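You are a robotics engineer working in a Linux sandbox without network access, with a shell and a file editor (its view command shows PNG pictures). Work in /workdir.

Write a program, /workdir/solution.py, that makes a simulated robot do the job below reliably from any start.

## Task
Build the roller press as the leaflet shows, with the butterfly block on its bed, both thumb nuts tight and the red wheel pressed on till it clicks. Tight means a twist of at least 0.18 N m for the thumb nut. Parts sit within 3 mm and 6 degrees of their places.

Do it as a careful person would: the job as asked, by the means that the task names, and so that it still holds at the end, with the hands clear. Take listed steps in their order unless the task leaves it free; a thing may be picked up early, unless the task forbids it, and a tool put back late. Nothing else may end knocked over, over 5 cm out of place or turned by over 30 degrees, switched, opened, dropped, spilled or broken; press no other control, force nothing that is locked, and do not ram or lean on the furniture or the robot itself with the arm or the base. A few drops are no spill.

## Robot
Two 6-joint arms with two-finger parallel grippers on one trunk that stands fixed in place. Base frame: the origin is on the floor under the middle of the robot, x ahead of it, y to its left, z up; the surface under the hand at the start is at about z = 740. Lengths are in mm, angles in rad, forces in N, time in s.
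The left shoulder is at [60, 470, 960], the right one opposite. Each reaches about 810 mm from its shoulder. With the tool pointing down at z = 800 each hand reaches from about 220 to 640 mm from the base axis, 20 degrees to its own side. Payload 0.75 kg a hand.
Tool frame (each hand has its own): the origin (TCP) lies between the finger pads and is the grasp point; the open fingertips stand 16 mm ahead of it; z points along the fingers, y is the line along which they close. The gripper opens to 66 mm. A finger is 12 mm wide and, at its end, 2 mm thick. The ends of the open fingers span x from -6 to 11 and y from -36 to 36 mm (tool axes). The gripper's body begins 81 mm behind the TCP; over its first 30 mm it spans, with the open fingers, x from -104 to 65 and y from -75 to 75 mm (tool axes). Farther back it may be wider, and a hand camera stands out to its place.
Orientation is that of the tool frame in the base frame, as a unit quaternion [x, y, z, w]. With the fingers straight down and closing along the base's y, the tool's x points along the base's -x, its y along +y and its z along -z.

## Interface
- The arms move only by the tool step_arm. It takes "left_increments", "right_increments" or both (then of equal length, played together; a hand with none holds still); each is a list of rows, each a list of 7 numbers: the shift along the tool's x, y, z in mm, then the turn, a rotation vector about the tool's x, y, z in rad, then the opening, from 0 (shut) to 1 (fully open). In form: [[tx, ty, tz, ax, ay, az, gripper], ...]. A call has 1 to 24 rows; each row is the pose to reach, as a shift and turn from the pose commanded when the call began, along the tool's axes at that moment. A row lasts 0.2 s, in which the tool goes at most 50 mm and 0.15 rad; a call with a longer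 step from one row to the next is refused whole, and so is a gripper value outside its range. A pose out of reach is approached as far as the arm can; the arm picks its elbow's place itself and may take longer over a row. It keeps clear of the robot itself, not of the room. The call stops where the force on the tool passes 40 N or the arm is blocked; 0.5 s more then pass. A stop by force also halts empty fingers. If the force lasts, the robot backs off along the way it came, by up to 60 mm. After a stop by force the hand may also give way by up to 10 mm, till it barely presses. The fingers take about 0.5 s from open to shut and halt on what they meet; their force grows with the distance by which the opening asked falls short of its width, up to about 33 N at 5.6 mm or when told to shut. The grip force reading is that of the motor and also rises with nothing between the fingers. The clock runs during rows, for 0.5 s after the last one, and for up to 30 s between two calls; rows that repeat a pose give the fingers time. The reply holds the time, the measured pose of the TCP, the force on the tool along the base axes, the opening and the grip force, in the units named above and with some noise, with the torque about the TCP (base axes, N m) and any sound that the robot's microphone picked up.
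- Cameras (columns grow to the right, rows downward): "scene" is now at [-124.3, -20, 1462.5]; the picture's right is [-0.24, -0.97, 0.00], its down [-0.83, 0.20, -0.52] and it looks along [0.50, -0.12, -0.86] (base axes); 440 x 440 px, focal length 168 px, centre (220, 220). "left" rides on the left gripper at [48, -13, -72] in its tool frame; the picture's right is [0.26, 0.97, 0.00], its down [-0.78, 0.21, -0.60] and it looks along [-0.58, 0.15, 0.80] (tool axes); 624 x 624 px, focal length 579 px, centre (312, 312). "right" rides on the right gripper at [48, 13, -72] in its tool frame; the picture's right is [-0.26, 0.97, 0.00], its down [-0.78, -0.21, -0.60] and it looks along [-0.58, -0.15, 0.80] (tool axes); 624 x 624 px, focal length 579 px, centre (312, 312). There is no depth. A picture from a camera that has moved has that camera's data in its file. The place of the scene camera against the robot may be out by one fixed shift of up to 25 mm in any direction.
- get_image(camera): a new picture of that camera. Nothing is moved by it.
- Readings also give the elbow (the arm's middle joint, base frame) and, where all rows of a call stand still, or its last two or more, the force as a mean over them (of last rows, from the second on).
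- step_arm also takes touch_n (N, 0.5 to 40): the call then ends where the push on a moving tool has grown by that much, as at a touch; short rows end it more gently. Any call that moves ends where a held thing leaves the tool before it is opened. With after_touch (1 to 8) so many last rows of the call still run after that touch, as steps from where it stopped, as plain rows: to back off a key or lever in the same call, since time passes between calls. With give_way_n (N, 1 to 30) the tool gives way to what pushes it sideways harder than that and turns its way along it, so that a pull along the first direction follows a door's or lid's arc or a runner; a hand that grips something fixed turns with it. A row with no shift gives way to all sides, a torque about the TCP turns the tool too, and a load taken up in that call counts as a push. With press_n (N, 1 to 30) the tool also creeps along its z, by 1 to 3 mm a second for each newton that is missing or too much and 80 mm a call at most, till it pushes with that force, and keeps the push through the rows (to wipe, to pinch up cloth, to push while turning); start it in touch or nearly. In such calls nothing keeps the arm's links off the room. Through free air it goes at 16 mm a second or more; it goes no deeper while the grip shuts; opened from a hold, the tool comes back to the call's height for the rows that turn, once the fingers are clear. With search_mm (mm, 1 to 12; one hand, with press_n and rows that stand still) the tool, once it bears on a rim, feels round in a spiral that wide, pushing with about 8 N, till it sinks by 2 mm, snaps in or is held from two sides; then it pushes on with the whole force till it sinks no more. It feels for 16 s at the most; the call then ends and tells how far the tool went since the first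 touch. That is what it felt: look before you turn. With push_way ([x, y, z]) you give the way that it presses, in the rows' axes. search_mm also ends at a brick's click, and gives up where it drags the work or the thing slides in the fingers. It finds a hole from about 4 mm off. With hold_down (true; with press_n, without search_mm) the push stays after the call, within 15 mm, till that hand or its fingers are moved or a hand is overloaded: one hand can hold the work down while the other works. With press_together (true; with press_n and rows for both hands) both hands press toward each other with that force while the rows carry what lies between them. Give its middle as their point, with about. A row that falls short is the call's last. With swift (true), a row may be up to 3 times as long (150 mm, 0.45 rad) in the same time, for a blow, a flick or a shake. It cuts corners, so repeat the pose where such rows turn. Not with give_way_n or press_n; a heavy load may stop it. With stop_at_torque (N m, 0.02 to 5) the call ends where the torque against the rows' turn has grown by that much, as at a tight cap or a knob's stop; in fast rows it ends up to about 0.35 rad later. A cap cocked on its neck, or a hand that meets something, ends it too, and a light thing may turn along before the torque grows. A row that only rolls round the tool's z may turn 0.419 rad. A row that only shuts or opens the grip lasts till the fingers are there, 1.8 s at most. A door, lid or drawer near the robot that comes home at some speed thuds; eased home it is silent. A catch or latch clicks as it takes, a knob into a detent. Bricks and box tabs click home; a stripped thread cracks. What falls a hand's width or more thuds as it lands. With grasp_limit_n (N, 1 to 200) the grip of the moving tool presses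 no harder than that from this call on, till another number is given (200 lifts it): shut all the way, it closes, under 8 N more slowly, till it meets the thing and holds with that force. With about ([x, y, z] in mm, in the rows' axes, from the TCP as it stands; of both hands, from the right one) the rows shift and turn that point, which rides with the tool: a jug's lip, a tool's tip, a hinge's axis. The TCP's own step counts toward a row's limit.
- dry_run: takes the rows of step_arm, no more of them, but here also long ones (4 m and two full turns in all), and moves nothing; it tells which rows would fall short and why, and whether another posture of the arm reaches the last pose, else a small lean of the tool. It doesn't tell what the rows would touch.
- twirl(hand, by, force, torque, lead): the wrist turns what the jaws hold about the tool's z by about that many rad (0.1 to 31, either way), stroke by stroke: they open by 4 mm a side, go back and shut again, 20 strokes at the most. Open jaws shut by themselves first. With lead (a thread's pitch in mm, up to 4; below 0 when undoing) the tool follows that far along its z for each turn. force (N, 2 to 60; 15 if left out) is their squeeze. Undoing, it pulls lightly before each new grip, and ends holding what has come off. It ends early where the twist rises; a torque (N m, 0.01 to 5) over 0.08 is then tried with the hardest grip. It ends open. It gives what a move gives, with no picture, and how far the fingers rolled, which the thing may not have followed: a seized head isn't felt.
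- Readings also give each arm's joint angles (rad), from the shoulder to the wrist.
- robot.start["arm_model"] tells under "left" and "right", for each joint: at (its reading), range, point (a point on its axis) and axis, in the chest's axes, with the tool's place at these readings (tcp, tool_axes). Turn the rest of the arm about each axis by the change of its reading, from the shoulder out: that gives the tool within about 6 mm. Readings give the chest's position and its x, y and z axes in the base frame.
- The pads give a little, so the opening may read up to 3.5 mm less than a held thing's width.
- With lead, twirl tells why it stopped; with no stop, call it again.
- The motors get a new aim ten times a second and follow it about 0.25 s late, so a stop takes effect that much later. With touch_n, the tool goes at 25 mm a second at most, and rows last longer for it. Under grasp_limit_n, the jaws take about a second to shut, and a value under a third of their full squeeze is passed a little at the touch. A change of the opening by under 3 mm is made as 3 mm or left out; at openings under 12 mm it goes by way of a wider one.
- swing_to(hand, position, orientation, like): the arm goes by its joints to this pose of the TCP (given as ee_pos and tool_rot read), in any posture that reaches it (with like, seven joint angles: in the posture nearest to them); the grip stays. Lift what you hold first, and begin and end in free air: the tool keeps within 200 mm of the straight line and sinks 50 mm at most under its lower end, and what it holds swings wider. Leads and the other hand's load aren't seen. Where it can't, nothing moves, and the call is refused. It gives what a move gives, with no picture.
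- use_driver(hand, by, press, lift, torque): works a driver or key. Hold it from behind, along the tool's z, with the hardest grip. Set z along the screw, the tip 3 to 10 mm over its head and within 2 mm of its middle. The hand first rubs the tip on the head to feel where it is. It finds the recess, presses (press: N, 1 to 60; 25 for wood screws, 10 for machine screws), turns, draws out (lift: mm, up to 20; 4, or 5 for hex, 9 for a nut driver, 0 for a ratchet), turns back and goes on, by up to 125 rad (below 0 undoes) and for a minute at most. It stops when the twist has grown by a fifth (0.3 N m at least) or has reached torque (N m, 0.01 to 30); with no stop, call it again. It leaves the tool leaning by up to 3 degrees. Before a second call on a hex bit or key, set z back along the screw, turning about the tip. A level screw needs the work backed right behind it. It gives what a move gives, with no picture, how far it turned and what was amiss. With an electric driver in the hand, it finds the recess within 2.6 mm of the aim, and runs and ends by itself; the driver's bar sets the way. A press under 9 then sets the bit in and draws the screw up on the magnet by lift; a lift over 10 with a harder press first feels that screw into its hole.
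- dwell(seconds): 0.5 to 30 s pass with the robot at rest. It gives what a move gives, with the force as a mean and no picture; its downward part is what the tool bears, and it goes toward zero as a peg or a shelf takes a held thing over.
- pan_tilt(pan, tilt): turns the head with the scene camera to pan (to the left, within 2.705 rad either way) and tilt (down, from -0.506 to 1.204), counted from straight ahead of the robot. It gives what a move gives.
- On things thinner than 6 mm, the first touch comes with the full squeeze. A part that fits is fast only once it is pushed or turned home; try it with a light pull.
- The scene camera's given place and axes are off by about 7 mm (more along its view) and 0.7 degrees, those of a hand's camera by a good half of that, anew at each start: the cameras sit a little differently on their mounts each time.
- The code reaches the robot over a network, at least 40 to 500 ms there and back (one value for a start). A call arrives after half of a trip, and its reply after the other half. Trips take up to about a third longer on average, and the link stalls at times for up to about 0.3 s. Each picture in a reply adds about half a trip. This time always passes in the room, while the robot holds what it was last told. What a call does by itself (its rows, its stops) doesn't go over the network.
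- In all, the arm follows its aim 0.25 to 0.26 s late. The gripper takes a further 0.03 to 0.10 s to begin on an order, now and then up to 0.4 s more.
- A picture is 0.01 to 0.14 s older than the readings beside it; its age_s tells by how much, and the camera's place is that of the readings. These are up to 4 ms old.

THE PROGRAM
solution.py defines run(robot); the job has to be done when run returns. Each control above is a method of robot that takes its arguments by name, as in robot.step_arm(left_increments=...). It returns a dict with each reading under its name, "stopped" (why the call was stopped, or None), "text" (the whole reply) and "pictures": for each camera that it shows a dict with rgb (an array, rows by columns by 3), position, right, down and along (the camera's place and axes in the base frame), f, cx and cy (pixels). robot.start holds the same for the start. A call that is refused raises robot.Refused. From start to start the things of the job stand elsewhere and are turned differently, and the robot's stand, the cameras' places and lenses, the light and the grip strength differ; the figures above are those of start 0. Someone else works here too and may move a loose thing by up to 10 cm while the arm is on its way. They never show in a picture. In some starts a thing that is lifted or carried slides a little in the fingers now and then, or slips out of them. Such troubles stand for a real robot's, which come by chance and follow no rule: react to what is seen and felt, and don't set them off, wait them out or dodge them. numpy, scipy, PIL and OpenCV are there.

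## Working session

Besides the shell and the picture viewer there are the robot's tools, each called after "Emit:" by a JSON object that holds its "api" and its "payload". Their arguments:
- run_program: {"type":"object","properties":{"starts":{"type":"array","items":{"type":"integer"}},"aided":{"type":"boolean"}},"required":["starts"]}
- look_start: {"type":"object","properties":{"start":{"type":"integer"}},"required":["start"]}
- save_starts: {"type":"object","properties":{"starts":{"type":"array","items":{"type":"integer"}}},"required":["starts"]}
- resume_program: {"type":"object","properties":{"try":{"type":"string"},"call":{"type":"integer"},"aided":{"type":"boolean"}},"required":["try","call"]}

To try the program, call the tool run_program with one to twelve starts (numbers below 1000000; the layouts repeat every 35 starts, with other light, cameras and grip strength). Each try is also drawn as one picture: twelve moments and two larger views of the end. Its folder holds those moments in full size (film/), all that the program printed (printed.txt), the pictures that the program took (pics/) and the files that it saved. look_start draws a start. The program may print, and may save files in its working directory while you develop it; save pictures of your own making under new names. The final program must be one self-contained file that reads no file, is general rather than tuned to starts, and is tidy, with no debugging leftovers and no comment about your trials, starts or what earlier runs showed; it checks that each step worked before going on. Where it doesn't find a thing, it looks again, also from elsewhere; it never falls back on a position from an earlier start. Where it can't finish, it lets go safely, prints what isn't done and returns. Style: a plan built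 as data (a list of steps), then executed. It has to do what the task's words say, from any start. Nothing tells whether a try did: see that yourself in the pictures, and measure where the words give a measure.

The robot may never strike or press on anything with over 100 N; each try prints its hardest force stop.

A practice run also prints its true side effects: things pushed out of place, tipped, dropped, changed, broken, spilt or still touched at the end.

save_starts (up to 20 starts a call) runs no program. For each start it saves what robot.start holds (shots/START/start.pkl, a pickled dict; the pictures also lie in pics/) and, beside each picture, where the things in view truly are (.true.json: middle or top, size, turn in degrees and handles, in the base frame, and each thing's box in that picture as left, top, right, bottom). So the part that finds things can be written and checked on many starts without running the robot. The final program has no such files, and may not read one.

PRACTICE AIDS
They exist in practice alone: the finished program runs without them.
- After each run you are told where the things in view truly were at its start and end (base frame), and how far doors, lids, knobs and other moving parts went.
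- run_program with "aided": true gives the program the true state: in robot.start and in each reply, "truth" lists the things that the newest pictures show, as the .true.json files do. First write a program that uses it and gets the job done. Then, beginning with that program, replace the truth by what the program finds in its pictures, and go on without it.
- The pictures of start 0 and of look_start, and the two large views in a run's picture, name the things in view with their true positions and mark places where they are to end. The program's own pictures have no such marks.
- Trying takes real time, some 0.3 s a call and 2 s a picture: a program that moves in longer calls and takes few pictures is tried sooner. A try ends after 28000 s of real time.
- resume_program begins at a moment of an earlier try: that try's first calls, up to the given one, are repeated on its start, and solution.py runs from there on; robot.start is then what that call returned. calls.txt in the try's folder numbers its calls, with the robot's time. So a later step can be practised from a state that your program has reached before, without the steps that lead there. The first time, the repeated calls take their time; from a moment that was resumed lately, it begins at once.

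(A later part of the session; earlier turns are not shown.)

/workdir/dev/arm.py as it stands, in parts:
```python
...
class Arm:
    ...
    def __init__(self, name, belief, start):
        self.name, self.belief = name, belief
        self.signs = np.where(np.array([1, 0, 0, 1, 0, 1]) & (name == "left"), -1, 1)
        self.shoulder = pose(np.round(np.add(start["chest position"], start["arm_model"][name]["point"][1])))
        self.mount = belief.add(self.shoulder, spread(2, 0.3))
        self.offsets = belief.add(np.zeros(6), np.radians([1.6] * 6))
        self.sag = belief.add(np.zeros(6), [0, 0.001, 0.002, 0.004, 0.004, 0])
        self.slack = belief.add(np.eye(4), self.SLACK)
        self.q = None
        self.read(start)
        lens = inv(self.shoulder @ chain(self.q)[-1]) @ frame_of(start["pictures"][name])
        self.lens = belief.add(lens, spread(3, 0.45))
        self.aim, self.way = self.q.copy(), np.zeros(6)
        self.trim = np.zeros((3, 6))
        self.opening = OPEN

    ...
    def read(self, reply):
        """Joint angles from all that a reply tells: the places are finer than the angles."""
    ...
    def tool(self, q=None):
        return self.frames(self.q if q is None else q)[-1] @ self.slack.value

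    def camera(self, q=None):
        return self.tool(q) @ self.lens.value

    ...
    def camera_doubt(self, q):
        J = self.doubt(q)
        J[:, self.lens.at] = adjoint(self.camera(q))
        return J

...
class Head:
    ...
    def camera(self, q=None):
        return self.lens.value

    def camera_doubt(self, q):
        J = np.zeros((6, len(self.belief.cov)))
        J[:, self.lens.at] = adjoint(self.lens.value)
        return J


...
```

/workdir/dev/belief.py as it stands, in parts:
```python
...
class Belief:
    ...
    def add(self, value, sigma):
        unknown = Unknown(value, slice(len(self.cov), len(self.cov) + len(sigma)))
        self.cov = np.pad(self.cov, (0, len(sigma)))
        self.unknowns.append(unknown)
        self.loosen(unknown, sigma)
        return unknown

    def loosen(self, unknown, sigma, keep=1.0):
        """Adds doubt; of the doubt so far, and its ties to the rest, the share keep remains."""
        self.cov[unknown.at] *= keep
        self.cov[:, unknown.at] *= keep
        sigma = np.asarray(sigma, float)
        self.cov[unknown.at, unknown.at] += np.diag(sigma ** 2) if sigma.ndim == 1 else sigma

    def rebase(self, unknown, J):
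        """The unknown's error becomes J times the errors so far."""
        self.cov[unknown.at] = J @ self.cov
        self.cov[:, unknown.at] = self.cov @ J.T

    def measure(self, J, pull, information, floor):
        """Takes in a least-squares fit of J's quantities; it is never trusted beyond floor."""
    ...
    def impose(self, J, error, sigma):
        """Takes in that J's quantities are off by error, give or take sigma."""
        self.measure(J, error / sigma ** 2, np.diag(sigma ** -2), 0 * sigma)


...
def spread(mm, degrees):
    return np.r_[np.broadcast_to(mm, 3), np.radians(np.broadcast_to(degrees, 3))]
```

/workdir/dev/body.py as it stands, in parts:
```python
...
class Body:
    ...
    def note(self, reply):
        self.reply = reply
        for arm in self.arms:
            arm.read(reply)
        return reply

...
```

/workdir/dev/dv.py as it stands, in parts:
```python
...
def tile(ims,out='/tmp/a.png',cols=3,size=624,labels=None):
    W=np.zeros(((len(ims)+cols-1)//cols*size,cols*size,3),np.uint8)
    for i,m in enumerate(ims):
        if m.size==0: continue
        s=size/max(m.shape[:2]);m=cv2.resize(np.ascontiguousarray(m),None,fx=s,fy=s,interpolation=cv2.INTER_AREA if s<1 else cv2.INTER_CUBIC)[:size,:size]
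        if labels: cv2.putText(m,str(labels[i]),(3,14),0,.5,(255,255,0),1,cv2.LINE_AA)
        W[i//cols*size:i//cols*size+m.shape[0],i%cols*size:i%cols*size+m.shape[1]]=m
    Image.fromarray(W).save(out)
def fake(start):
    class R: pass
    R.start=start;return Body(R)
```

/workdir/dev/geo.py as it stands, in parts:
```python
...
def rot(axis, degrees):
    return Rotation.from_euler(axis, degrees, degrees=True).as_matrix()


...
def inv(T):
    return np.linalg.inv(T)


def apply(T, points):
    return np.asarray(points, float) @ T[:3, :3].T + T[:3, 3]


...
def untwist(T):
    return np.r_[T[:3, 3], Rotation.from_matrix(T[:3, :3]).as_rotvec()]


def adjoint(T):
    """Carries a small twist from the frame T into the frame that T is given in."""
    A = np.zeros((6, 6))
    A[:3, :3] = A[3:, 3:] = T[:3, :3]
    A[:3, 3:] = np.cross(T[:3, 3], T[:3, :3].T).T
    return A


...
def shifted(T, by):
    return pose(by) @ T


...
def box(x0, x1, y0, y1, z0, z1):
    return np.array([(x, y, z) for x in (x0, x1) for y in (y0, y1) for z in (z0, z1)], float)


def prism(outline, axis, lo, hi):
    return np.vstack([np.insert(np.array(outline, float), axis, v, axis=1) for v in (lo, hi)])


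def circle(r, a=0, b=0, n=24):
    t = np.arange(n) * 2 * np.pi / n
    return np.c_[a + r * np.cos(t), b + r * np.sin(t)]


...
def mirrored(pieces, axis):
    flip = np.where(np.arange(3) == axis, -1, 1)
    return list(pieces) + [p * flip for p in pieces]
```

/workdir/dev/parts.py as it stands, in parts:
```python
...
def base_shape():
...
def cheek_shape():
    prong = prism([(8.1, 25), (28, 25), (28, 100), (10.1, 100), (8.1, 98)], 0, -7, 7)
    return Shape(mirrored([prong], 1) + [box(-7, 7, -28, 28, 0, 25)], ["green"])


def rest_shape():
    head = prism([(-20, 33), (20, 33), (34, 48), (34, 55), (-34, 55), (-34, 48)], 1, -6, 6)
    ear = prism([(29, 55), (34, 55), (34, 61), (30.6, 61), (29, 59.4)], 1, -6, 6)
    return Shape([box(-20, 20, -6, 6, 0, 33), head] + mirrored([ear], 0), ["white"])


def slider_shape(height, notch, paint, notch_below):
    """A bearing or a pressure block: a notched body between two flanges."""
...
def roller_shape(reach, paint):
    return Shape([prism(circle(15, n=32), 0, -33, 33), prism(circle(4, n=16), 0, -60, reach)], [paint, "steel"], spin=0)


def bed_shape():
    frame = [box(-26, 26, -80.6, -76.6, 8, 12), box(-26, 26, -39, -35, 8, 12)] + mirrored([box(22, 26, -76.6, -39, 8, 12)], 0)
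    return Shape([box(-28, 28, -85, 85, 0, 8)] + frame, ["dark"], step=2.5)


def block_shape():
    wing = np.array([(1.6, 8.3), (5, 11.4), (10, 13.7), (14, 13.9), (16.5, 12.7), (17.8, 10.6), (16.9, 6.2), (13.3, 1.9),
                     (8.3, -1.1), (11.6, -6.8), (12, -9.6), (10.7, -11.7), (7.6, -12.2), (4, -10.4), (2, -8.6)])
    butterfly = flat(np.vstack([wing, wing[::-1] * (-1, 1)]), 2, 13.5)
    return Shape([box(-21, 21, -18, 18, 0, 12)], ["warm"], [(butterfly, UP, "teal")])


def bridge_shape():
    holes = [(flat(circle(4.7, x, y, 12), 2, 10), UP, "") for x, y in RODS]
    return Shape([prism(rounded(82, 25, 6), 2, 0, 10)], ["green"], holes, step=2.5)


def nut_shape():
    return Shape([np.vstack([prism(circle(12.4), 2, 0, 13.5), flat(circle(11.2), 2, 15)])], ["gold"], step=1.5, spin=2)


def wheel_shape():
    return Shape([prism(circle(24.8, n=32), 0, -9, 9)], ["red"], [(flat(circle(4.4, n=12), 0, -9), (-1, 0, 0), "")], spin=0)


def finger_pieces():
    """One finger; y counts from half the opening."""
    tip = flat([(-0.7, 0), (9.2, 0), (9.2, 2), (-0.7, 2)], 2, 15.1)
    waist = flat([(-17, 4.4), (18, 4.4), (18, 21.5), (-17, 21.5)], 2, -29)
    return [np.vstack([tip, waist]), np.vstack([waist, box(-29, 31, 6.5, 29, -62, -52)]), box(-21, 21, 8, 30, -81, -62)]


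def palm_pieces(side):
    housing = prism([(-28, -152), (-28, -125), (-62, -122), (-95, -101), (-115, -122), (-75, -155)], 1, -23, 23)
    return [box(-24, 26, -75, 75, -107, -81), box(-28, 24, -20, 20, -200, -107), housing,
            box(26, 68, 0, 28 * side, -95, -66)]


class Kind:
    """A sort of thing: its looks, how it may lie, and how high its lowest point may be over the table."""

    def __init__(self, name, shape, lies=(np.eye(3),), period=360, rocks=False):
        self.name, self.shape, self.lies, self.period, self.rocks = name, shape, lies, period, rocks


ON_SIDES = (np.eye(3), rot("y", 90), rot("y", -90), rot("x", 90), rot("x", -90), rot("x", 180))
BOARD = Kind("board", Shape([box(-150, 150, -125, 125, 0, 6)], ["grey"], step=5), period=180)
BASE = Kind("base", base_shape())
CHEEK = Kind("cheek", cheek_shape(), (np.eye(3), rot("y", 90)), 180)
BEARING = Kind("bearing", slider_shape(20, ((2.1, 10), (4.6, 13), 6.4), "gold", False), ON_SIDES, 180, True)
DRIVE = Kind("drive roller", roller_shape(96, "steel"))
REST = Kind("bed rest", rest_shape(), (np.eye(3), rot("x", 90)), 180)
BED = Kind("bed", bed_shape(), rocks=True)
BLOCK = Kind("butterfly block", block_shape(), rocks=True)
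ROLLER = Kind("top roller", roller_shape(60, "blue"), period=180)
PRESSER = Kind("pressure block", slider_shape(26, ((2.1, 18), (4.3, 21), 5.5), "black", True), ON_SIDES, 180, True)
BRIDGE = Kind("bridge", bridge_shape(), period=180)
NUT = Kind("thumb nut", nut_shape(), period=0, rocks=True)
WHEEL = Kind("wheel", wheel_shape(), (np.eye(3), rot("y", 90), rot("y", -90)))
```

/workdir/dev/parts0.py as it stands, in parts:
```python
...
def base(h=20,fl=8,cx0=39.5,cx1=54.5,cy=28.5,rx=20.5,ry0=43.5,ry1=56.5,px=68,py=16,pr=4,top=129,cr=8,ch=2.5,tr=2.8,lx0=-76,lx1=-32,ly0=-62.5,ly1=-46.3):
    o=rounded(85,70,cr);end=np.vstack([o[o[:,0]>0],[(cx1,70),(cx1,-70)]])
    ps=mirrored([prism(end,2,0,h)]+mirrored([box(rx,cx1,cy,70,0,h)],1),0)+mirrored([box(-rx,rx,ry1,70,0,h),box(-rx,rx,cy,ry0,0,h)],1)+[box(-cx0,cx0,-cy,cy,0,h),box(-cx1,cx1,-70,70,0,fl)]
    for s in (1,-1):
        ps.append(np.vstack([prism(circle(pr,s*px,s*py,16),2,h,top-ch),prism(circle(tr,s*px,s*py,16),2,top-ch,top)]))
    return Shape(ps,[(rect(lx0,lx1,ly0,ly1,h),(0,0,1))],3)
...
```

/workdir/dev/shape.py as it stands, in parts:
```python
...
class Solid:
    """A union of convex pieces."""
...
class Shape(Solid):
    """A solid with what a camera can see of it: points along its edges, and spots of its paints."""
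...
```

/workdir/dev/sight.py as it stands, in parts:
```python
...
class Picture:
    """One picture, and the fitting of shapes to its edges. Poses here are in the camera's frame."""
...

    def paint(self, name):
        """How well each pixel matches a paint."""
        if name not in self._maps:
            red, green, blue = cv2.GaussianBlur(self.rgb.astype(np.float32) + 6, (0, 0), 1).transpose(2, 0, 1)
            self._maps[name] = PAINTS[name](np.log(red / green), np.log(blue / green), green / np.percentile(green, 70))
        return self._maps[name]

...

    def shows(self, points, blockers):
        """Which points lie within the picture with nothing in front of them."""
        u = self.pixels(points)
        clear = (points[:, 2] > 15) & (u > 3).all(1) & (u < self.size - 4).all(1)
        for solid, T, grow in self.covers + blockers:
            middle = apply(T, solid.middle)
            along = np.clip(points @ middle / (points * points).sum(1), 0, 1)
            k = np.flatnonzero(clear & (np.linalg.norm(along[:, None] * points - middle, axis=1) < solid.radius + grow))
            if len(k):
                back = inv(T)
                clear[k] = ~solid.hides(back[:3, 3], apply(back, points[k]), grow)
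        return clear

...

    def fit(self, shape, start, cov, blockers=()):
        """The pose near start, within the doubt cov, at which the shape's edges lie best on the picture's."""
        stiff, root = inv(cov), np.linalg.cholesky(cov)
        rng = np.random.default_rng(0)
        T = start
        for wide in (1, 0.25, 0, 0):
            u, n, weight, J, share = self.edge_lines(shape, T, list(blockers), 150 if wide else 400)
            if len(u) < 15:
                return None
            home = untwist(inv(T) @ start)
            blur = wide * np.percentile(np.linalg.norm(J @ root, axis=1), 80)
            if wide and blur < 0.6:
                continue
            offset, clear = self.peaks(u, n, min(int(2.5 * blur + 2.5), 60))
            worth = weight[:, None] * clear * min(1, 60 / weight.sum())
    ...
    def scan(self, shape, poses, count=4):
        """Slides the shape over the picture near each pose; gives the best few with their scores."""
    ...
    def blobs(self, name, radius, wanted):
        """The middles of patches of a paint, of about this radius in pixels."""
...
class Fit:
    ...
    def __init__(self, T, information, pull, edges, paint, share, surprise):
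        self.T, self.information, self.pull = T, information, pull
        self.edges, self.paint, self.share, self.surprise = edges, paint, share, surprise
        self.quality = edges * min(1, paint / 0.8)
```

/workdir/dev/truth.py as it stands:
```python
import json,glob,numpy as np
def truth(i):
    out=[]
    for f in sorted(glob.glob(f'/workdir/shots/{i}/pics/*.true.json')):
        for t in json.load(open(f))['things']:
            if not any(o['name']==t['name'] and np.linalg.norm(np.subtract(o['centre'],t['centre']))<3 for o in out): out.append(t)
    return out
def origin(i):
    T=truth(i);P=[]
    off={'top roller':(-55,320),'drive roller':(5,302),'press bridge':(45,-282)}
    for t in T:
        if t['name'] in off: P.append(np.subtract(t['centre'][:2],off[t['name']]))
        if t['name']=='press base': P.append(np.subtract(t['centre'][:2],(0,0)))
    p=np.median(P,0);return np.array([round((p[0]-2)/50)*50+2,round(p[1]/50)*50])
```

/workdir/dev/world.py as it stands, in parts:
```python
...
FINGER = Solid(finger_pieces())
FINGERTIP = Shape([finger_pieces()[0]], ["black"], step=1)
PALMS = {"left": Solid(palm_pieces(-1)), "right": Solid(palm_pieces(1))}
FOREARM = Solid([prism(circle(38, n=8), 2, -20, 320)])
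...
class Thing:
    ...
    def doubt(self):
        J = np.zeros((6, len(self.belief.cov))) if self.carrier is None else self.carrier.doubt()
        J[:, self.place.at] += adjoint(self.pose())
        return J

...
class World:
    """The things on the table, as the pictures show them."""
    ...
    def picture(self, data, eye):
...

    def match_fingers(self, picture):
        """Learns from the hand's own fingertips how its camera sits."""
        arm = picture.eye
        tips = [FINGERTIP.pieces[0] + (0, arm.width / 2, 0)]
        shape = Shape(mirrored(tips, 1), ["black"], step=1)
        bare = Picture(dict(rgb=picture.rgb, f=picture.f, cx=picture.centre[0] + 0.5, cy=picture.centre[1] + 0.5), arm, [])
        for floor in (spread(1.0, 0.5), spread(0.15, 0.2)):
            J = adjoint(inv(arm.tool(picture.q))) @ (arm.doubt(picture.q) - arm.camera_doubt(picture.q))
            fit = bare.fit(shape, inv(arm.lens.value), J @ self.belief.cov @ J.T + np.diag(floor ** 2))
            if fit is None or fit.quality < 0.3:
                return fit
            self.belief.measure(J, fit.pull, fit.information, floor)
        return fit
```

View /tmp/a.png

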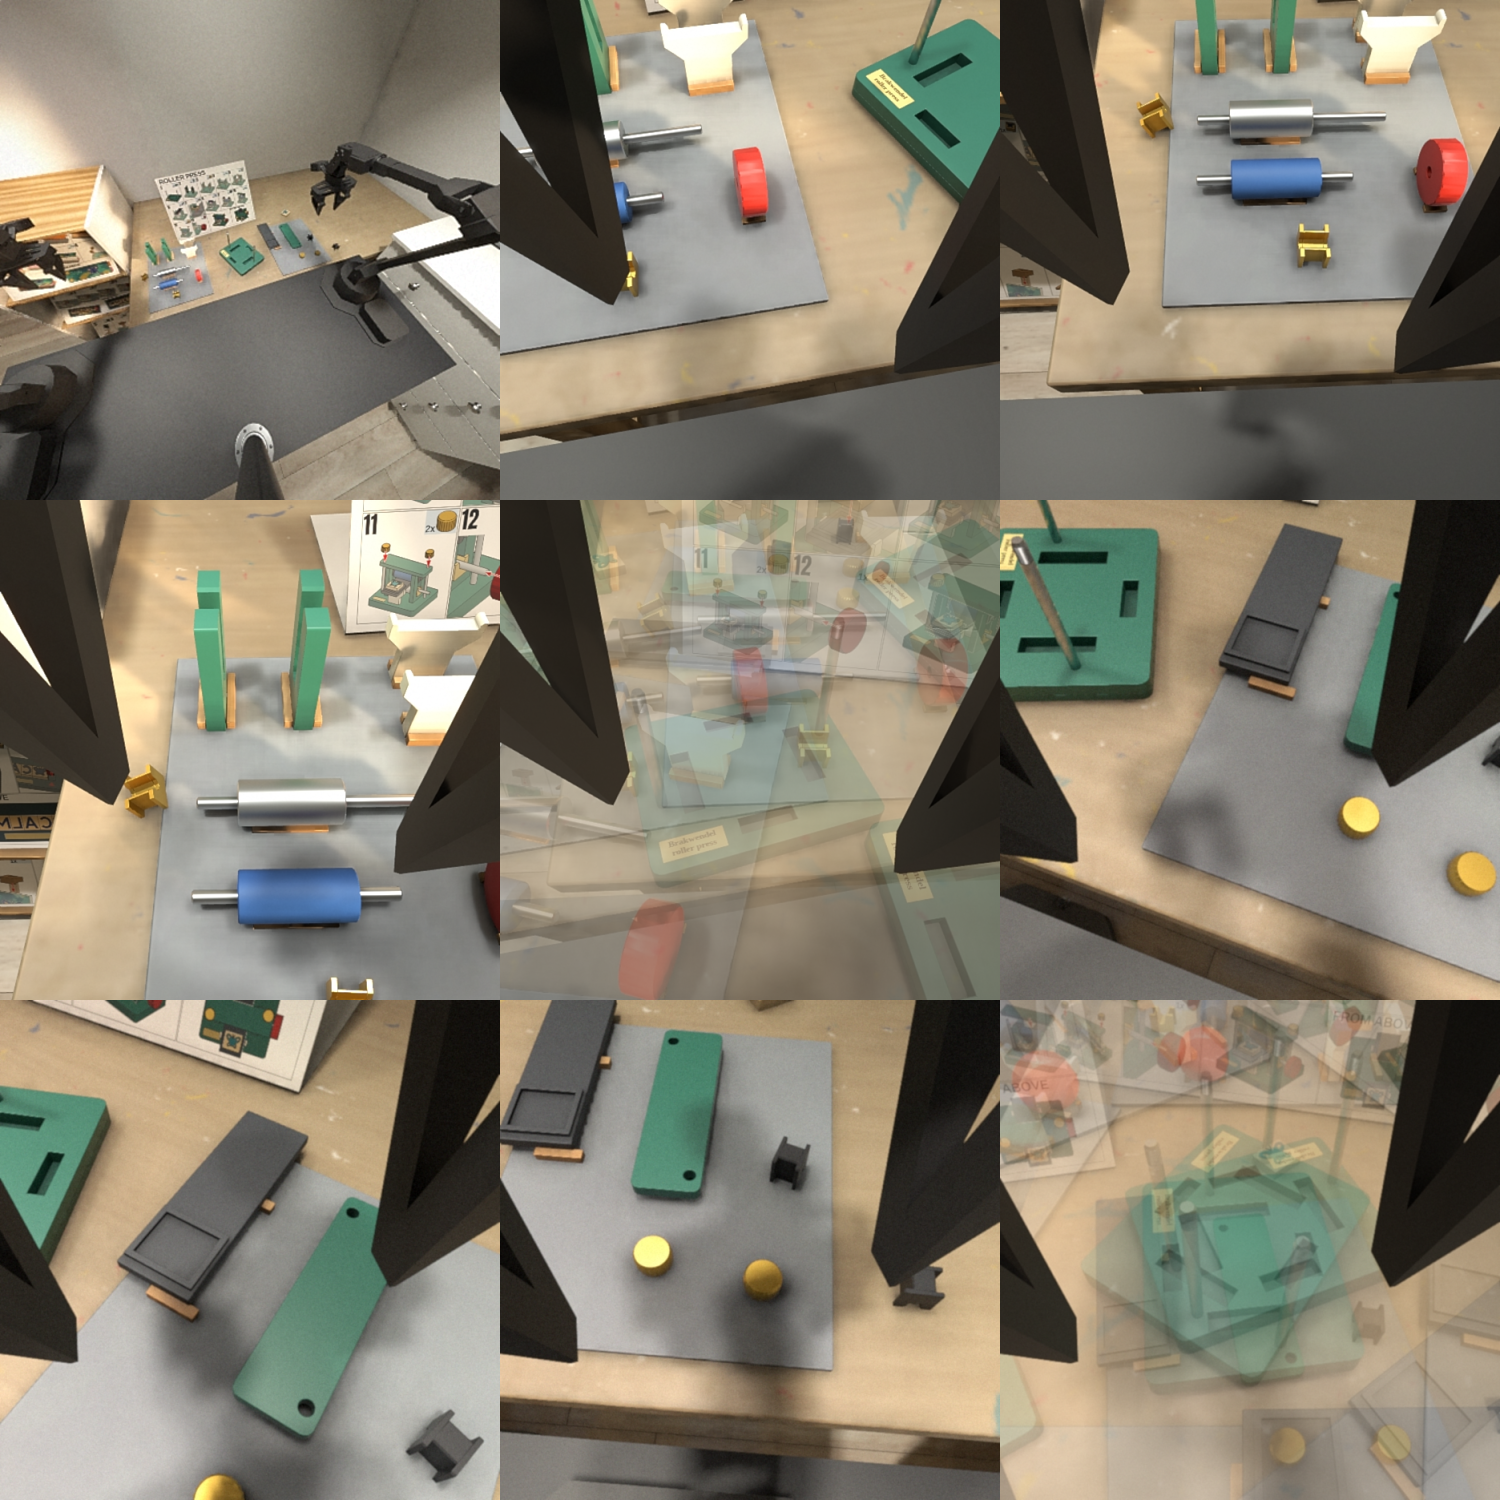

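```bash
cd /workdir/dev && python3 - <<'E'
import re
t=open('world.py').read()
i=t.index('    def match_fingers')
t=t[:i]+'''    def match_fingers(self, picture):
        """Learns from the hand's own fingertips how its camera sits. False if they are not made out."""
        arm, floor = picture.eye, spread(0.15, 0.2)
        tips = Shape(mirrored([finger_pieces()[0] + (0, arm.width / 2, 0)], 1), ["black"], step=1)
        J = adjoint(inv(arm.tool())) @ (arm.doubt() - arm.camera_doubt(arm.q))
        cov = J @ self.belief.cov @ J.T + np.diag(floor ** 2)
        T = inv(arm.lens.value)
        fits = [picture.fit(tips, T, cov, [], shifted(T, by)) for by in [(0, 0, 0), *4 * np.eye(3), *-4 * np.eye(3)]]
        fit = max(filter(None, fits), key=lambda fit: fit.edges, default=None)
        if fit is None or fit.edges < 0.62:
            return fit
        self.belief.measure(J, fit.pull, fit.information, floor)
        return fit
'''
t=t.replace('FINGERTIP = Shape([finger_pieces()[0]], ["black"], step=1)\n','')
open('world.py','w').write(t)
t=open('sight.py').read()
t=t.replace('def fit(self, shape, start, cov, blockers=()):','def fit(self, shape, start, cov, blockers, guess=None):').replace('        T = start\n','        T = start if guess is None else guess\n').replace('list(blockers)','blockers').replace('in self.covers + blockers','in blockers')
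open('sight.py','w').write(t)
E
cat > /tmp/t1.py <<'E'
from dv import *
for s in (0,1,2,3,7,8,10,14,20,26,30,33):
    log,ctl,start=pickle.load(open(f'/workdir/runs/010_start{s}/log.pkl','rb'))
    for side in('left','right'):
        out=[];t0=time.time()
        for l in [l for l in log if l[1]==side][:6]:
            B=fake(start);W=World(B.belief,B.arms);a=getattr(B,side);B.note(l[2]);l0=a.lens.value
            f=W.match_fingers(Picture(l[3],a,[]))
            out.append((f.edges,*(inv(f.T)[:3,3]-l0[:3,3])))
        out=np.array(out);m=np.median(out[:,1:],0)
        print(s,side,out[:,0],m,np.linalg.norm(out[:,1:]-m,axis=1),round(time.time()-t0,1))
E
python3 - < /tmp/t1.py
```

```text
0 left [0.82 0.81 0.8  0.77 0.83 0.83] [ 2.4  -0.19  6.53] [0.11 0.1  0.08 0.14 0.13 0.13] 2.0
0 right [0.73 0.73 0.74 0.72 0.74 0.72] [-1.28 -5.12  2.78] [0.13 0.09 0.1  0.1  0.06 0.27] 2.0
1 left [0.76 0.78 0.79 0.78 0.76 0.75] [-1.57  0.38  6.63] [0.08 0.02 0.16 0.09 0.17 0.1 ] 1.9
1 right [0.76 0.73 0.7  0.74 0.77 0.74] [5.8  0.29 0.68] [0.15 0.39 0.04 0.06 0.03 0.07] 1.9
2 left [0.76 0.73 0.77 0.77 0.77 0.75] [ 0.84  0.03 -4.39] [0.05 0.09 0.17 0.05 0.11 0.06] 1.7
2 right [0.8  0.8  0.83 0.78 0.82 0.81] [-0.55 -0.21  1.16] [0.03 0.07 0.02 0.03 0.02 0.01] 1.9
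3 left [0.8  0.8  0.81 0.79 0.79 0.81] [1.59 1.4  7.18] [0.1  0.02 0.18 0.11 0.11 0.03] 1.9
3 right [0.7  0.73 0.74 0.74 0.74 0.7 ] [-3.01  1.86 -9.92] [0.08 0.04 0.11 0.05 0.08 0.09] 2.0
7 left [0.76 0.78 0.78 0.78 0.74 0.75] [ 3.96 -2.03 -0.47] [0.14 0.13 0.16 0.16 0.13 0.04] 2.0
7 right [0.72 0.75 0.73 0.73 0.72 0.71] [ 0.01  3.56 -7.42] [0.09 0.17 0.02 0.02 0.1  0.07] 2.0
8 left [0.76 0.77 0.76 0.73 0.75 0.73] [-0.93 -0.3  -1.13] [0.13 0.24 0.07 0.08 0.07 0.11] 1.9
8 right [0.78 0.8  0.81 0.79 0.8  0.79] [-3.41 -0.83 -1.35] [0.08 0.02 0.06 0.05 0.06 0.11] 2.0
10 left [0.75 0.73 0.76 0.75 0.76 0.75] [ 0.53 -2.88 -7.87] [0.03 0.08 0.11 0.04 0.06 0.03] 2.0
10 right [0.77 0.74 0.8  0.76 0.8  0.77] [-2.15  0.98 -2.38] [0.07 0.07 0.06 0.05 0.06 0.06] 2.0
14 left [0.84 0.88 0.85 0.83 0.87 0.85] [-8.72  2.33  7.66] [0.09 0.13 0.02 0.17 0.02 0.08] 2.1
14 right [0.77 0.76 0.81 0.79 0.79 0.76] [-3.03 -1.37 -2.99] [0.02 0.06 0.1  0.06 0.06 0.06] 2.1
20 left [0.71 0.67 0.7  0.67 0.7  0.72] [ 5.28 -0.   -8.72] [0.13 0.26 0.11 0.1  0.13 0.03] 2.2
20 right [0.74 0.7  0.72 0.7  0.7  0.68] [ 4.56 -3.19  2.43] [0.32 0.36 0.09 0.25 0.14 0.13] 2.2
26 left [0.68 0.69 0.7  0.71 0.69 0.65] [ 3.88 -4.45 -5.69] [0.08 0.04 0.08 0.15 0.14 0.05] 2.1
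26 right [0.87 0.87 0.87 0.81 0.87 0.82] [-7.66  1.95  3.91] [0.05 0.06 0.05 0.06 0.05 0.01] 2.3
30 left [0.68 0.7  0.67 0.66 0.68 0.71] [ 8.65 -1.71 -5.55] [0.06 0.09 0.25 0.18 0.03 0.08] 2.0
30 right [0.82 0.83 0.82 0.78 0.81 0.8 ] [-4.74  1.57 -1.06] [0.08 0.07 0.07 0.   0.12 0.01] 2.0
33 left [0.75 0.76 0.76 0.73 0.73 0.7 ] [0.74 2.04 0.92] [0.09 0.09 0.07 0.12 0.2  0.17] 2.1
33 right [0.79 0.81 0.81 0.78 0.8  0.75] [-1.27 -3.13  2.91] [0.04 0.05 0.06 0.01 0.05 0.07] 2.1
```

```bash
cd /workdir/dev
cat > world.py <<'E'
from sight import *
from arm import *

TABLE = 740.0
FINGER = Solid(finger_pieces())
PALMS = {"left": Solid(palm_pieces(-1)), "right": Solid(palm_pieces(1))}
FOREARM = Solid([prism(circle(38, n=8), 2, -20, 320)])
UPPER_ARM = Solid([np.vstack([box(-30, 30, -45, 45, 0, 10), box(-30, 90, -45, 45, 290, 335)])])


def hand_solids(arm, opening):
    """The hand's solids with their poses in the tool's frame."""
    side = pose((0, opening / 2, 0))
    return [(FINGER, side), (FINGER, np.diag([1.0, -1, 1, 1]) @ side), (PALMS[arm.name], np.eye(4))]


def arm_solids(arm):
    frames = arm.frames(arm.q)
    hand = [(solid, arm.tool() @ T) for solid, T in hand_solids(arm, arm.width)]
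    return hand + [(FOREARM, frames[2]), (UPPER_ARM, frames[1])]


def upright_cov(T, mm, degrees):
    """A doubt given along the room's axes, in the axes of the pose T."""
    A = adjoint(pose(R=T[:3, :3].T))
    return A @ np.diag(spread(mm, degrees) ** 2) @ A.T


class Thing:
    """A thing whose pose is known relative to what carries it: the table, a hand or the base."""

    def __init__(self, kind, belief, T, cov):
        self.kind, self.shape, self.belief = kind, kind.shape, belief
        self.carrier, self.place = None, belief.add(T, cov)
        self.credit = 0.0

    def pose(self):
        return self.place.value if self.carrier is None else self.carrier.pose() @ self.place.value

    def middle(self):
        return apply(self.pose(), self.shape.middle)

    def doubt(self):
        J = np.zeros((6, len(self.belief.cov))) if self.carrier is None else self.carrier.doubt()
        J[:, self.place.at] += adjoint(self.pose())
        return J

    def relative(self, frame):
        """How this thing moves against another thing or a hand with each unknown, in its own axes."""
        return adjoint(inv(self.pose())) @ (self.doubt() - (0 if frame is None else frame.doubt()))

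    def hand_to(self, carrier):
        T = self.pose()
        self.belief.rebase(self.place, self.relative(carrier))
        self.carrier, self.place.value = carrier, T if carrier is None else inv(carrier.pose()) @ T

    def unsettle(self, mm, degrees):
        self.belief.loosen(self.place, upright_cov(self.pose(), mm, degrees))

    def pin(self, frame, local, sigma):
        """Takes in that the thing has this pose in the frame, give or take sigma along its own axes."""
        error = untwist(inv(self.pose()) @ (local if frame is None else frame.pose() @ local))
        self.belief.impose(self.relative(frame), error, sigma)

    def lay_flat(self):
        T = self.pose()
        level = pose((*T[:2, 3], TABLE), rot("z", np.degrees(np.arctan2(T[1, 0], T[0, 0]))))
        self.pin(None, level, spread((1e3, 1e3, 0.3), (0.05, 0.05, 1e3)))


class World:
    """The things on the table, as the pictures show them."""

    def __init__(self, belief, arms):
        self.belief, self.arms, self.things = belief, arms, []

    def of(self, kind):
        """The things of a kind, the best attested first."""
        return sorted((thing for thing in self.things if thing.kind is kind), key=lambda thing: -thing.credit)

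    def picture(self, data, eye):
        back, covers = inv(eye.camera()), []
        for arm in self.arms:
            J = adjoint(inv(arm.tool())) @ (arm.doubt() - eye.camera_doubt(eye.q))
            unsure = min(np.sqrt(np.trace((J @ self.belief.cov @ J.T)[:3, :3])), 10)
            covers += [(solid, back @ T, 0.5 + unsure) for solid, T in arm_solids(arm)[:2 if arm is eye else 5]]
        return Picture(data, eye, covers)

    def blockers(self, picture, but=None):
        back = inv(picture.pose())
        others = [thing for thing in self.things if thing is not but and thing.kind is not BOARD]
        return picture.covers + [(thing.shape, back @ thing.pose(), 0.15) for thing in others]

    def sight_doubt(self, picture, thing):
        J = adjoint(inv(thing.pose())) @ (thing.doubt() - picture.eye.camera_doubt(picture.q))
        return J, J @ self.belief.cov @ J.T

    def fit(self, picture, thing, guess=None):
        T = inv(picture.pose()) @ thing.pose()
        cov = self.sight_doubt(picture, thing)[1] + np.diag((2 * picture.grain(thing.shape, T)) ** 2)
        return picture.fit(thing.shape, T, cov, self.blockers(picture, thing), guess)

    def learn(self, picture, thing, fit):
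        J = self.sight_doubt(picture, thing)[0]
        self.belief.measure(J, fit.pull, fit.information, picture.grain(thing.shape, fit.T))

    def match(self, picture, thing):
        """Fits a thing to a picture, and learns from the fit if it is a good one."""
        fit = self.fit(picture, thing)
        if fit and fit.good:
            self.learn(picture, thing, fit)
        return fit

    def match_fingers(self, picture):
        """Learns from the hand's own fingertips how its camera sits. False if they are not made out."""
        arm, floor = picture.eye, spread(0.15, 0.2)
        tips = Shape(mirrored([finger_pieces()[0] + (0, arm.width / 2, 0)], 1), ["black"], step=1)
        J = adjoint(inv(arm.tool())) @ (arm.doubt() - arm.camera_doubt(arm.q))
        cov, T = J @ self.belief.cov @ J.T + np.diag(floor ** 2), inv(arm.lens.value)
        fits = [picture.fit(tips, T, cov, [], shifted(T, by)) for by in [(0, 0, 0), *4 * np.eye(3), *-4 * np.eye(3)]]
        fit = max(filter(None, fits), key=lambda fit: fit.edges, default=None)
        if fit is None or fit.edges < 0.6:
            return False
        self.belief.measure(J, fit.pull, fit.information, floor)
        return True

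    def review(self, picture):
        """Checks the loose things against a picture and forgets those that have gone."""
        for thing in sorted(self.things, key=lambda thing: -thing.credit * thing.shape.radius):
            if thing.carrier is None and thing.kind is not BOARD:
                fit = self.match(picture, thing)
                if fit and fit.share > 0.35:
                    thing.credit = min(thing.credit + fit.share * fit.verdict, 1)
                if thing.credit < 0:
                    self.things.remove(thing)

    def on_table(self, point):
        return True

    def search(self, picture, kind, tries=5):
        """Looks all over a picture for things of a kind that are not known yet."""
        C, shape = picture.pose(), kind.shape

        def meets(ray, height):
            way = C[:3, :3] @ ray
            return C[:3, 3] + way * (TABLE + height - C[2, 3]) / min(way[2], -0.05)

        def wanted(ray):
            point = meets(ray, kind.height)
            known = [(solid, T, 2) for solid, T, _ in self.blockers(picture)]
            return self.on_table(point) and picture.shows(apply(inv(C), [point]), known)[0]

        reach = np.linalg.norm(meets(np.array([0, 0, 1]), kind.height) - C[:3, 3])
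        for _, ray in zip(range(tries), picture.blobs(kind.paint, kind.girth * picture.f / reach, wanted)):
            poses = inv(C) @ [shifted(T, meets(ray, apply(T, kind.eye)[2]) - apply(T, kind.eye)) for T in kind.stances]
            guesses = [T for score, T in picture.scan(shape, poses) if score > 0.12]
            guesses += [T @ pose(R=rot("z", 180)) for T in guesses[:1] if kind.period == 360]
            fits = []
            for T in guesses:
                middle = apply(T, shape.middle)
                T = shifted(C @ T, meets(middle, kind.rise(C @ T)) - apply(C, middle))
                cov = upright_cov(T, (6, 6, 5), (8, 8, 8) if kind.rocks else (2.5, 2.5, 6))
                fits.append(picture.fit(shape, inv(C) @ T, cov, self.blockers(picture)))
            fit = max((fit for fit in fits if fit and fit.share > 0.45), key=lambda fit: fit.quality, default=None)
            if fit and fit.quality > 0.5 and self.on_table(apply(C @ fit.T, shape.middle)):
                self.adopt(picture, kind, fit)

    def adopt(self, picture, kind, fit):
        T = picture.pose() @ fit.T
        T = shifted(T, (0, 0, TABLE + kind.rise(T) - apply(T, kind.shape.middle)[2]))
        thing = Thing(kind, self.belief, T, upright_cov(T, (60, 60, 5), 20))
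        fit = self.fit(picture, thing, fit.T) if False else fit
        fit.pull = fit.information @ untwist(inv(T) @ picture.pose() @ fit.T)
        self.learn(picture, thing, fit)
        thing.credit = fit.share * fit.verdict
        self.things.append(thing)
E
python3 - <<'E'
t=open('sight.py').read()
t=t.replace('''        self.quality = edges * min(1, paint / 0.8)''','''        self.quality = edges * min(1, paint / 0.8)
        self.good = self.quality > 0.45 and surprise < 40
        self.verdict = self.quality - 0.4 if surprise < 40 else -0.3''')
t=t.replace('''    def paint(self, name):''','''    def grain(self, shape, T):
        """How finely a pose can be told from this picture at best."""
        mm = 0.25 * np.linalg.norm(apply(T, shape.middle)) / self.f
        return spread(mm, 0.05 + 30 * mm / shape.radius)

    def paint(self, name):''')
open('sight.py','w').write(t)
t=open('belief.py').read()
open('arm.py','w').write(open('arm.py').read().replace('spread(3, 0.45)','spread(4, 0.45)')) if False else None
a=open('arm.py').read().replace('spread(3, 0.45)','spread(4, 0.45)');open('arm.py','w').write(a)
t=open('parts.py').read()
i=t.index('class Kind')
t=t[:i]+'''class Kind:
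    """A sort of thing: its shape, the patch of paint that it is spotted by, and how it may stand."""

    def __init__(self, name, count, shape, paint, girth, eye=None, lies=(np.eye(3),), period=360, rocks=False):
        self.name, self.count, self.shape, self.period, self.rocks = name, count, shape, period, rocks
        self.paint, self.girth, self.eye = paint, girth, shape.middle if eye is None else np.array(eye, float)
        tilts = [np.eye(3)] + [rot("zxz", (-a, 20, a)) for a in range(0, 360, 60) if rocks]
        turns = [rot("z", yaw) @ tilt @ lie for lie in lies for tilt in tilts for yaw in range(0, 360, 10)]
        self.stances = [pose((0, 0, self.rise(pose(R=R)) - (R @ shape.middle)[2]), R) for R in turns]
        self.height = apply(self.stances[0], self.eye)[2]

    def rise(self, T):
        """About how high the middle stands over the table, turned as in T."""
        return 4 - ((self.shape.corners - self.shape.middle) @ T[2, :3]).min()


ON_SIDES = (np.eye(3), rot("y", 90), rot("x", 90), rot("x", 180))
BOARD = Kind("board", 2, Shape([box(-150, 150, -125, 125, 0, 6)], ["grey"], step=5), "grey", 130, period=180)
BASE = Kind("base", 1, base_shape(), "green", 80, (0, 0, 20))
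CHEEK = Kind("cheek", 2, cheek_shape(), "green", 35, None, (np.eye(3), rot("y", 90)), 180)
BEARING = Kind("bearing", 2, slider_shape(20, ((2.1, 10), (4.6, 13), 6.4), "gold", False), "gold", 16, None, ON_SIDES, 180, True)
DRIVE = Kind("drive roller", 1, roller_shape(96, "steel"), "steel", 25, (0, 0, 0))
REST = Kind("bed rest", 2, rest_shape(), "white", 30, None, (np.eye(3), rot("x", 90)), 180)
BED = Kind("bed", 1, bed_shape(), "dark", 45, rocks=True)
BLOCK = Kind("butterfly block", 1, block_shape(), "teal", 14, (0, 0, 13), rocks=True)
ROLLER = Kind("top roller", 1, roller_shape(60, "blue"), "blue", 25, period=180)
PRESSER = Kind("pressure block", 2, slider_shape(26, ((2.1, 18), (4.3, 21), 5.5), "black", True), "black", 17, None, ON_SIDES, 180, True)
BRIDGE = Kind("bridge", 1, bridge_shape(), "green", 45, period=180)
NUT = Kind("thumb nut", 2, nut_shape(), "gold", 13, period=0, rocks=True)
WHEEL = Kind("wheel", 1, wheel_shape(), "red", 24, None, (np.eye(3), rot("y", 90), rot("y", -90)))
PARTS = (BASE, WHEEL, ROLLER, BLOCK, BRIDGE, CHEEK, NUT, BEARING, BED, REST, DRIVE, PRESSER)
'''
t=t.replace("for yaw in range(0, 360, 10)]","for yaw in range(0, 360, 10)]\n        turns = list({self.looks(R): R for R in turns}.values())")
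t=t.replace('''    def rise(self, T):''','''    def twins(self):
        """The turns that leave the thing looking and fitting the same."""
        return [pose(R=rot("z", yaw)) for yaw in range(0, 360, self.period or 30)]

    def looks(self, R):
        """A key that is the same for turns that cannot be told apart."""
        axes = slice(None) if self.shape.spin is None else self.shape.spin
        return min(tuple((R @ twin[:3, :3])[:, axes].round(1).flat) for twin in self.twins())

    def rise(self, T):''')
open('parts.py','w').write(t)
E
cat >> dv.py <<'E'
NAMES={'press base':BASE,'slotted cheek':CHEEK,'brass bearing':BEARING,'drive roller':DRIVE,'bed rest':REST,'press bed':BED,'butterfly printing block':BLOCK,'top roller':ROLLER,'pressure block':PRESSER,'press bridge':BRIDGE,'thumb nut':NUT,'wheel':WHEEL}
def kind_of(name):
    for k,v in NAMES.items():
        if k in name: return v
def merge_truth(lists):
    out=[]
    for L in lists:
        for t in L or []:
            if kind_of(t['name']) and not any(o['name']==t['name'] and np.linalg.norm(np.subtract(o['centre'],t['centre']))<3 for o in out): out.append(t)
    return out
E
cat > /tmp/t1.py <<'E'
from dv import *
print([(k.name,len(k.stances)) for k in PARTS])
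log,ctl,start=pickle.load(open(f'/workdir/runs/010_start20/log.pkl','rb'))
print([t['name'] for t in merge_truth([l[4] for l in log])], {t['name'] for l in log for t in l[4]})
E
python3 - < /tmp/t1.py
```

```text
[('base', 36), ('wheel', 38), ('top roller', 18), ('butterfly block', 252), ('bridge', 18), ('cheek', 54), ('thumb nut', 21), ('bearing', 756), ('bed', 252), ('bed rest', 54), ('drive roller', 36), ('pressure block', 756)]
['press base', 'slotted cheek', 'brass bearing', 'pressure block', 'bed rest', 'slotted cheek', 'brass bearing', 'pressure block', 'bed rest', 'drive roller', 'top roller', 'press bed', 'butterfly printing block', 'press bridge', 'thumb nut', 'thumb nut', 'hand wheel'] {'top roller', 'bed rest', 'butterfly printing block', 'drive roller', 'fittings board', 'pressure block', 'slotted cheek', 'brass bearing', 'thumb nut', 'roller board', 'press bridge', 'hand wheel', 'press bed', 'press base'}
```

```bash
cd /workdir/dev && cat > /tmp/t2.py <<'E'
from truth import *
names=set()
for i in range(35):
    T=truth(i);o=origin(i);s=f'{i:2d} '
    names|={t['name'] for t in T}
    for n in('roller board','fittings board','slotted cheek','bed rest','drive roller','top roller','hand wheel','press bridge'):
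        for t in T:
            if t['name']==n: s+=f"{n.split()[-1][:2]}({t['centre'][0]-o[0]:.0f},{t['centre'][1]-o[1]:.0f}"+(f",{t['yaw']:.0f}" if 'board' in n else '')+") "
    if i%2==0:print(s)
print(names)
E
python3 - < /tmp/t2.py
```

```text
 0 ch(100,370) ch(100,305) re(125,210) re(70,210) ro(5,302) ro(-55,320) br(45,-282) 
 2 ch(100,370) ch(100,305) re(125,210) re(70,210) ro(5,302) ro(-55,320) br(45,-282) 
 4 ch(100,370) ch(100,305) re(125,210) re(70,210) ro(5,302) ro(-55,320) wh(-60,196) br(69,-276) 
 6 ch(105,379) ch(100,314) re(118,217) re(63,221) ro(5,318) ro(-53,341) br(45,-282) 
 8 ch(87,398) ch(91,333) re(123,240) re(68,236) ro(-3,323) ro(-64,337) wh(-61,212) br(45,-282) 
10 ch(105,372) ch(102,307) re(124,211) re(69,213) ro(7,307) ro(-52,327) wh(-61,203) br(45,-282) 
12 ch(99,376) ch(99,311) re(124,216) re(69,216) ro(4,308) ro(-56,326) wh(-61,202) br(45,-282) 
14 bo(0,-280,-90) ch(108,368) ch(103,303) re(122,206) re(67,210) ro(8,307) ro(-50,329) wh(-64,205) br(45,-282) 
16 ch(110,379) ch(103,315) re(117,218) re(63,223) ro(8,322) ro(-50,346) br(45,-282) 
18 ch(100,370) ch(100,305) re(125,210) re(70,210) ro(5,302) ro(-55,320) br(45,-282) 
20 ch(100,370) ch(100,305) re(125,210) re(70,210) ro(5,302) ro(-55,320) br(26,-275) 
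22 ch(100,370) ch(100,305) re(125,210) re(70,210) ro(5,302) ro(-55,320) br(45,-282) 
24 ch(100,370) ch(100,305) re(125,210) re(70,210) ro(5,302) ro(-55,320) br(45,-282) 
26 bo(0,-280,-90) ch(100,370) ch(100,305) re(125,210) re(70,210) ro(5,302) ro(-55,320) wh(-60,196) br(45,-282) 
28 ch(88,378) ch(92,313) re(122,219) re(67,216) ro(-3,304) ro(-64,318) wh(-62,194) br(23,-268) 
30 ch(93,371) ch(92,306) re(115,211) re(60,212) ro(-3,305) ro(-63,324) br(69,-273) 
32 ch(129,369) ch(116,305) re(122,207) re(68,218) ro(23,321) ro(-33,350) br(45,-282) 
34 ch(100,370) ch(100,305) re(125,210) re(70,210) ro(5,302) ro(-55,320) br(46,-263) 
{'brass bearing', 'butterfly printing block', 'slotted cheek', 'fittings board', 'hand wheel', 'top roller', 'press base', 'press bridge', 'thumb nut', 'press bed', 'drive roller', 'roller board', 'bed rest', 'pressure block'}
```

```bash
cd /workdir/dev && cat > /tmp/t2.py <<'E'
from dv import *
ims=[]
for s in (0,1,2,3,7,8,10,14,20,26,30,33):
    log,ctl,start=pickle.load(open(f'/workdir/runs/010_start{s}/log.pkl','rb'))
    ims.append(log[0][3]['rgb'][70:330,70:370])
tile(ims,cols=4,size=480)
E
python3 - < /tmp/t2.py
```

```text
(no output)
```

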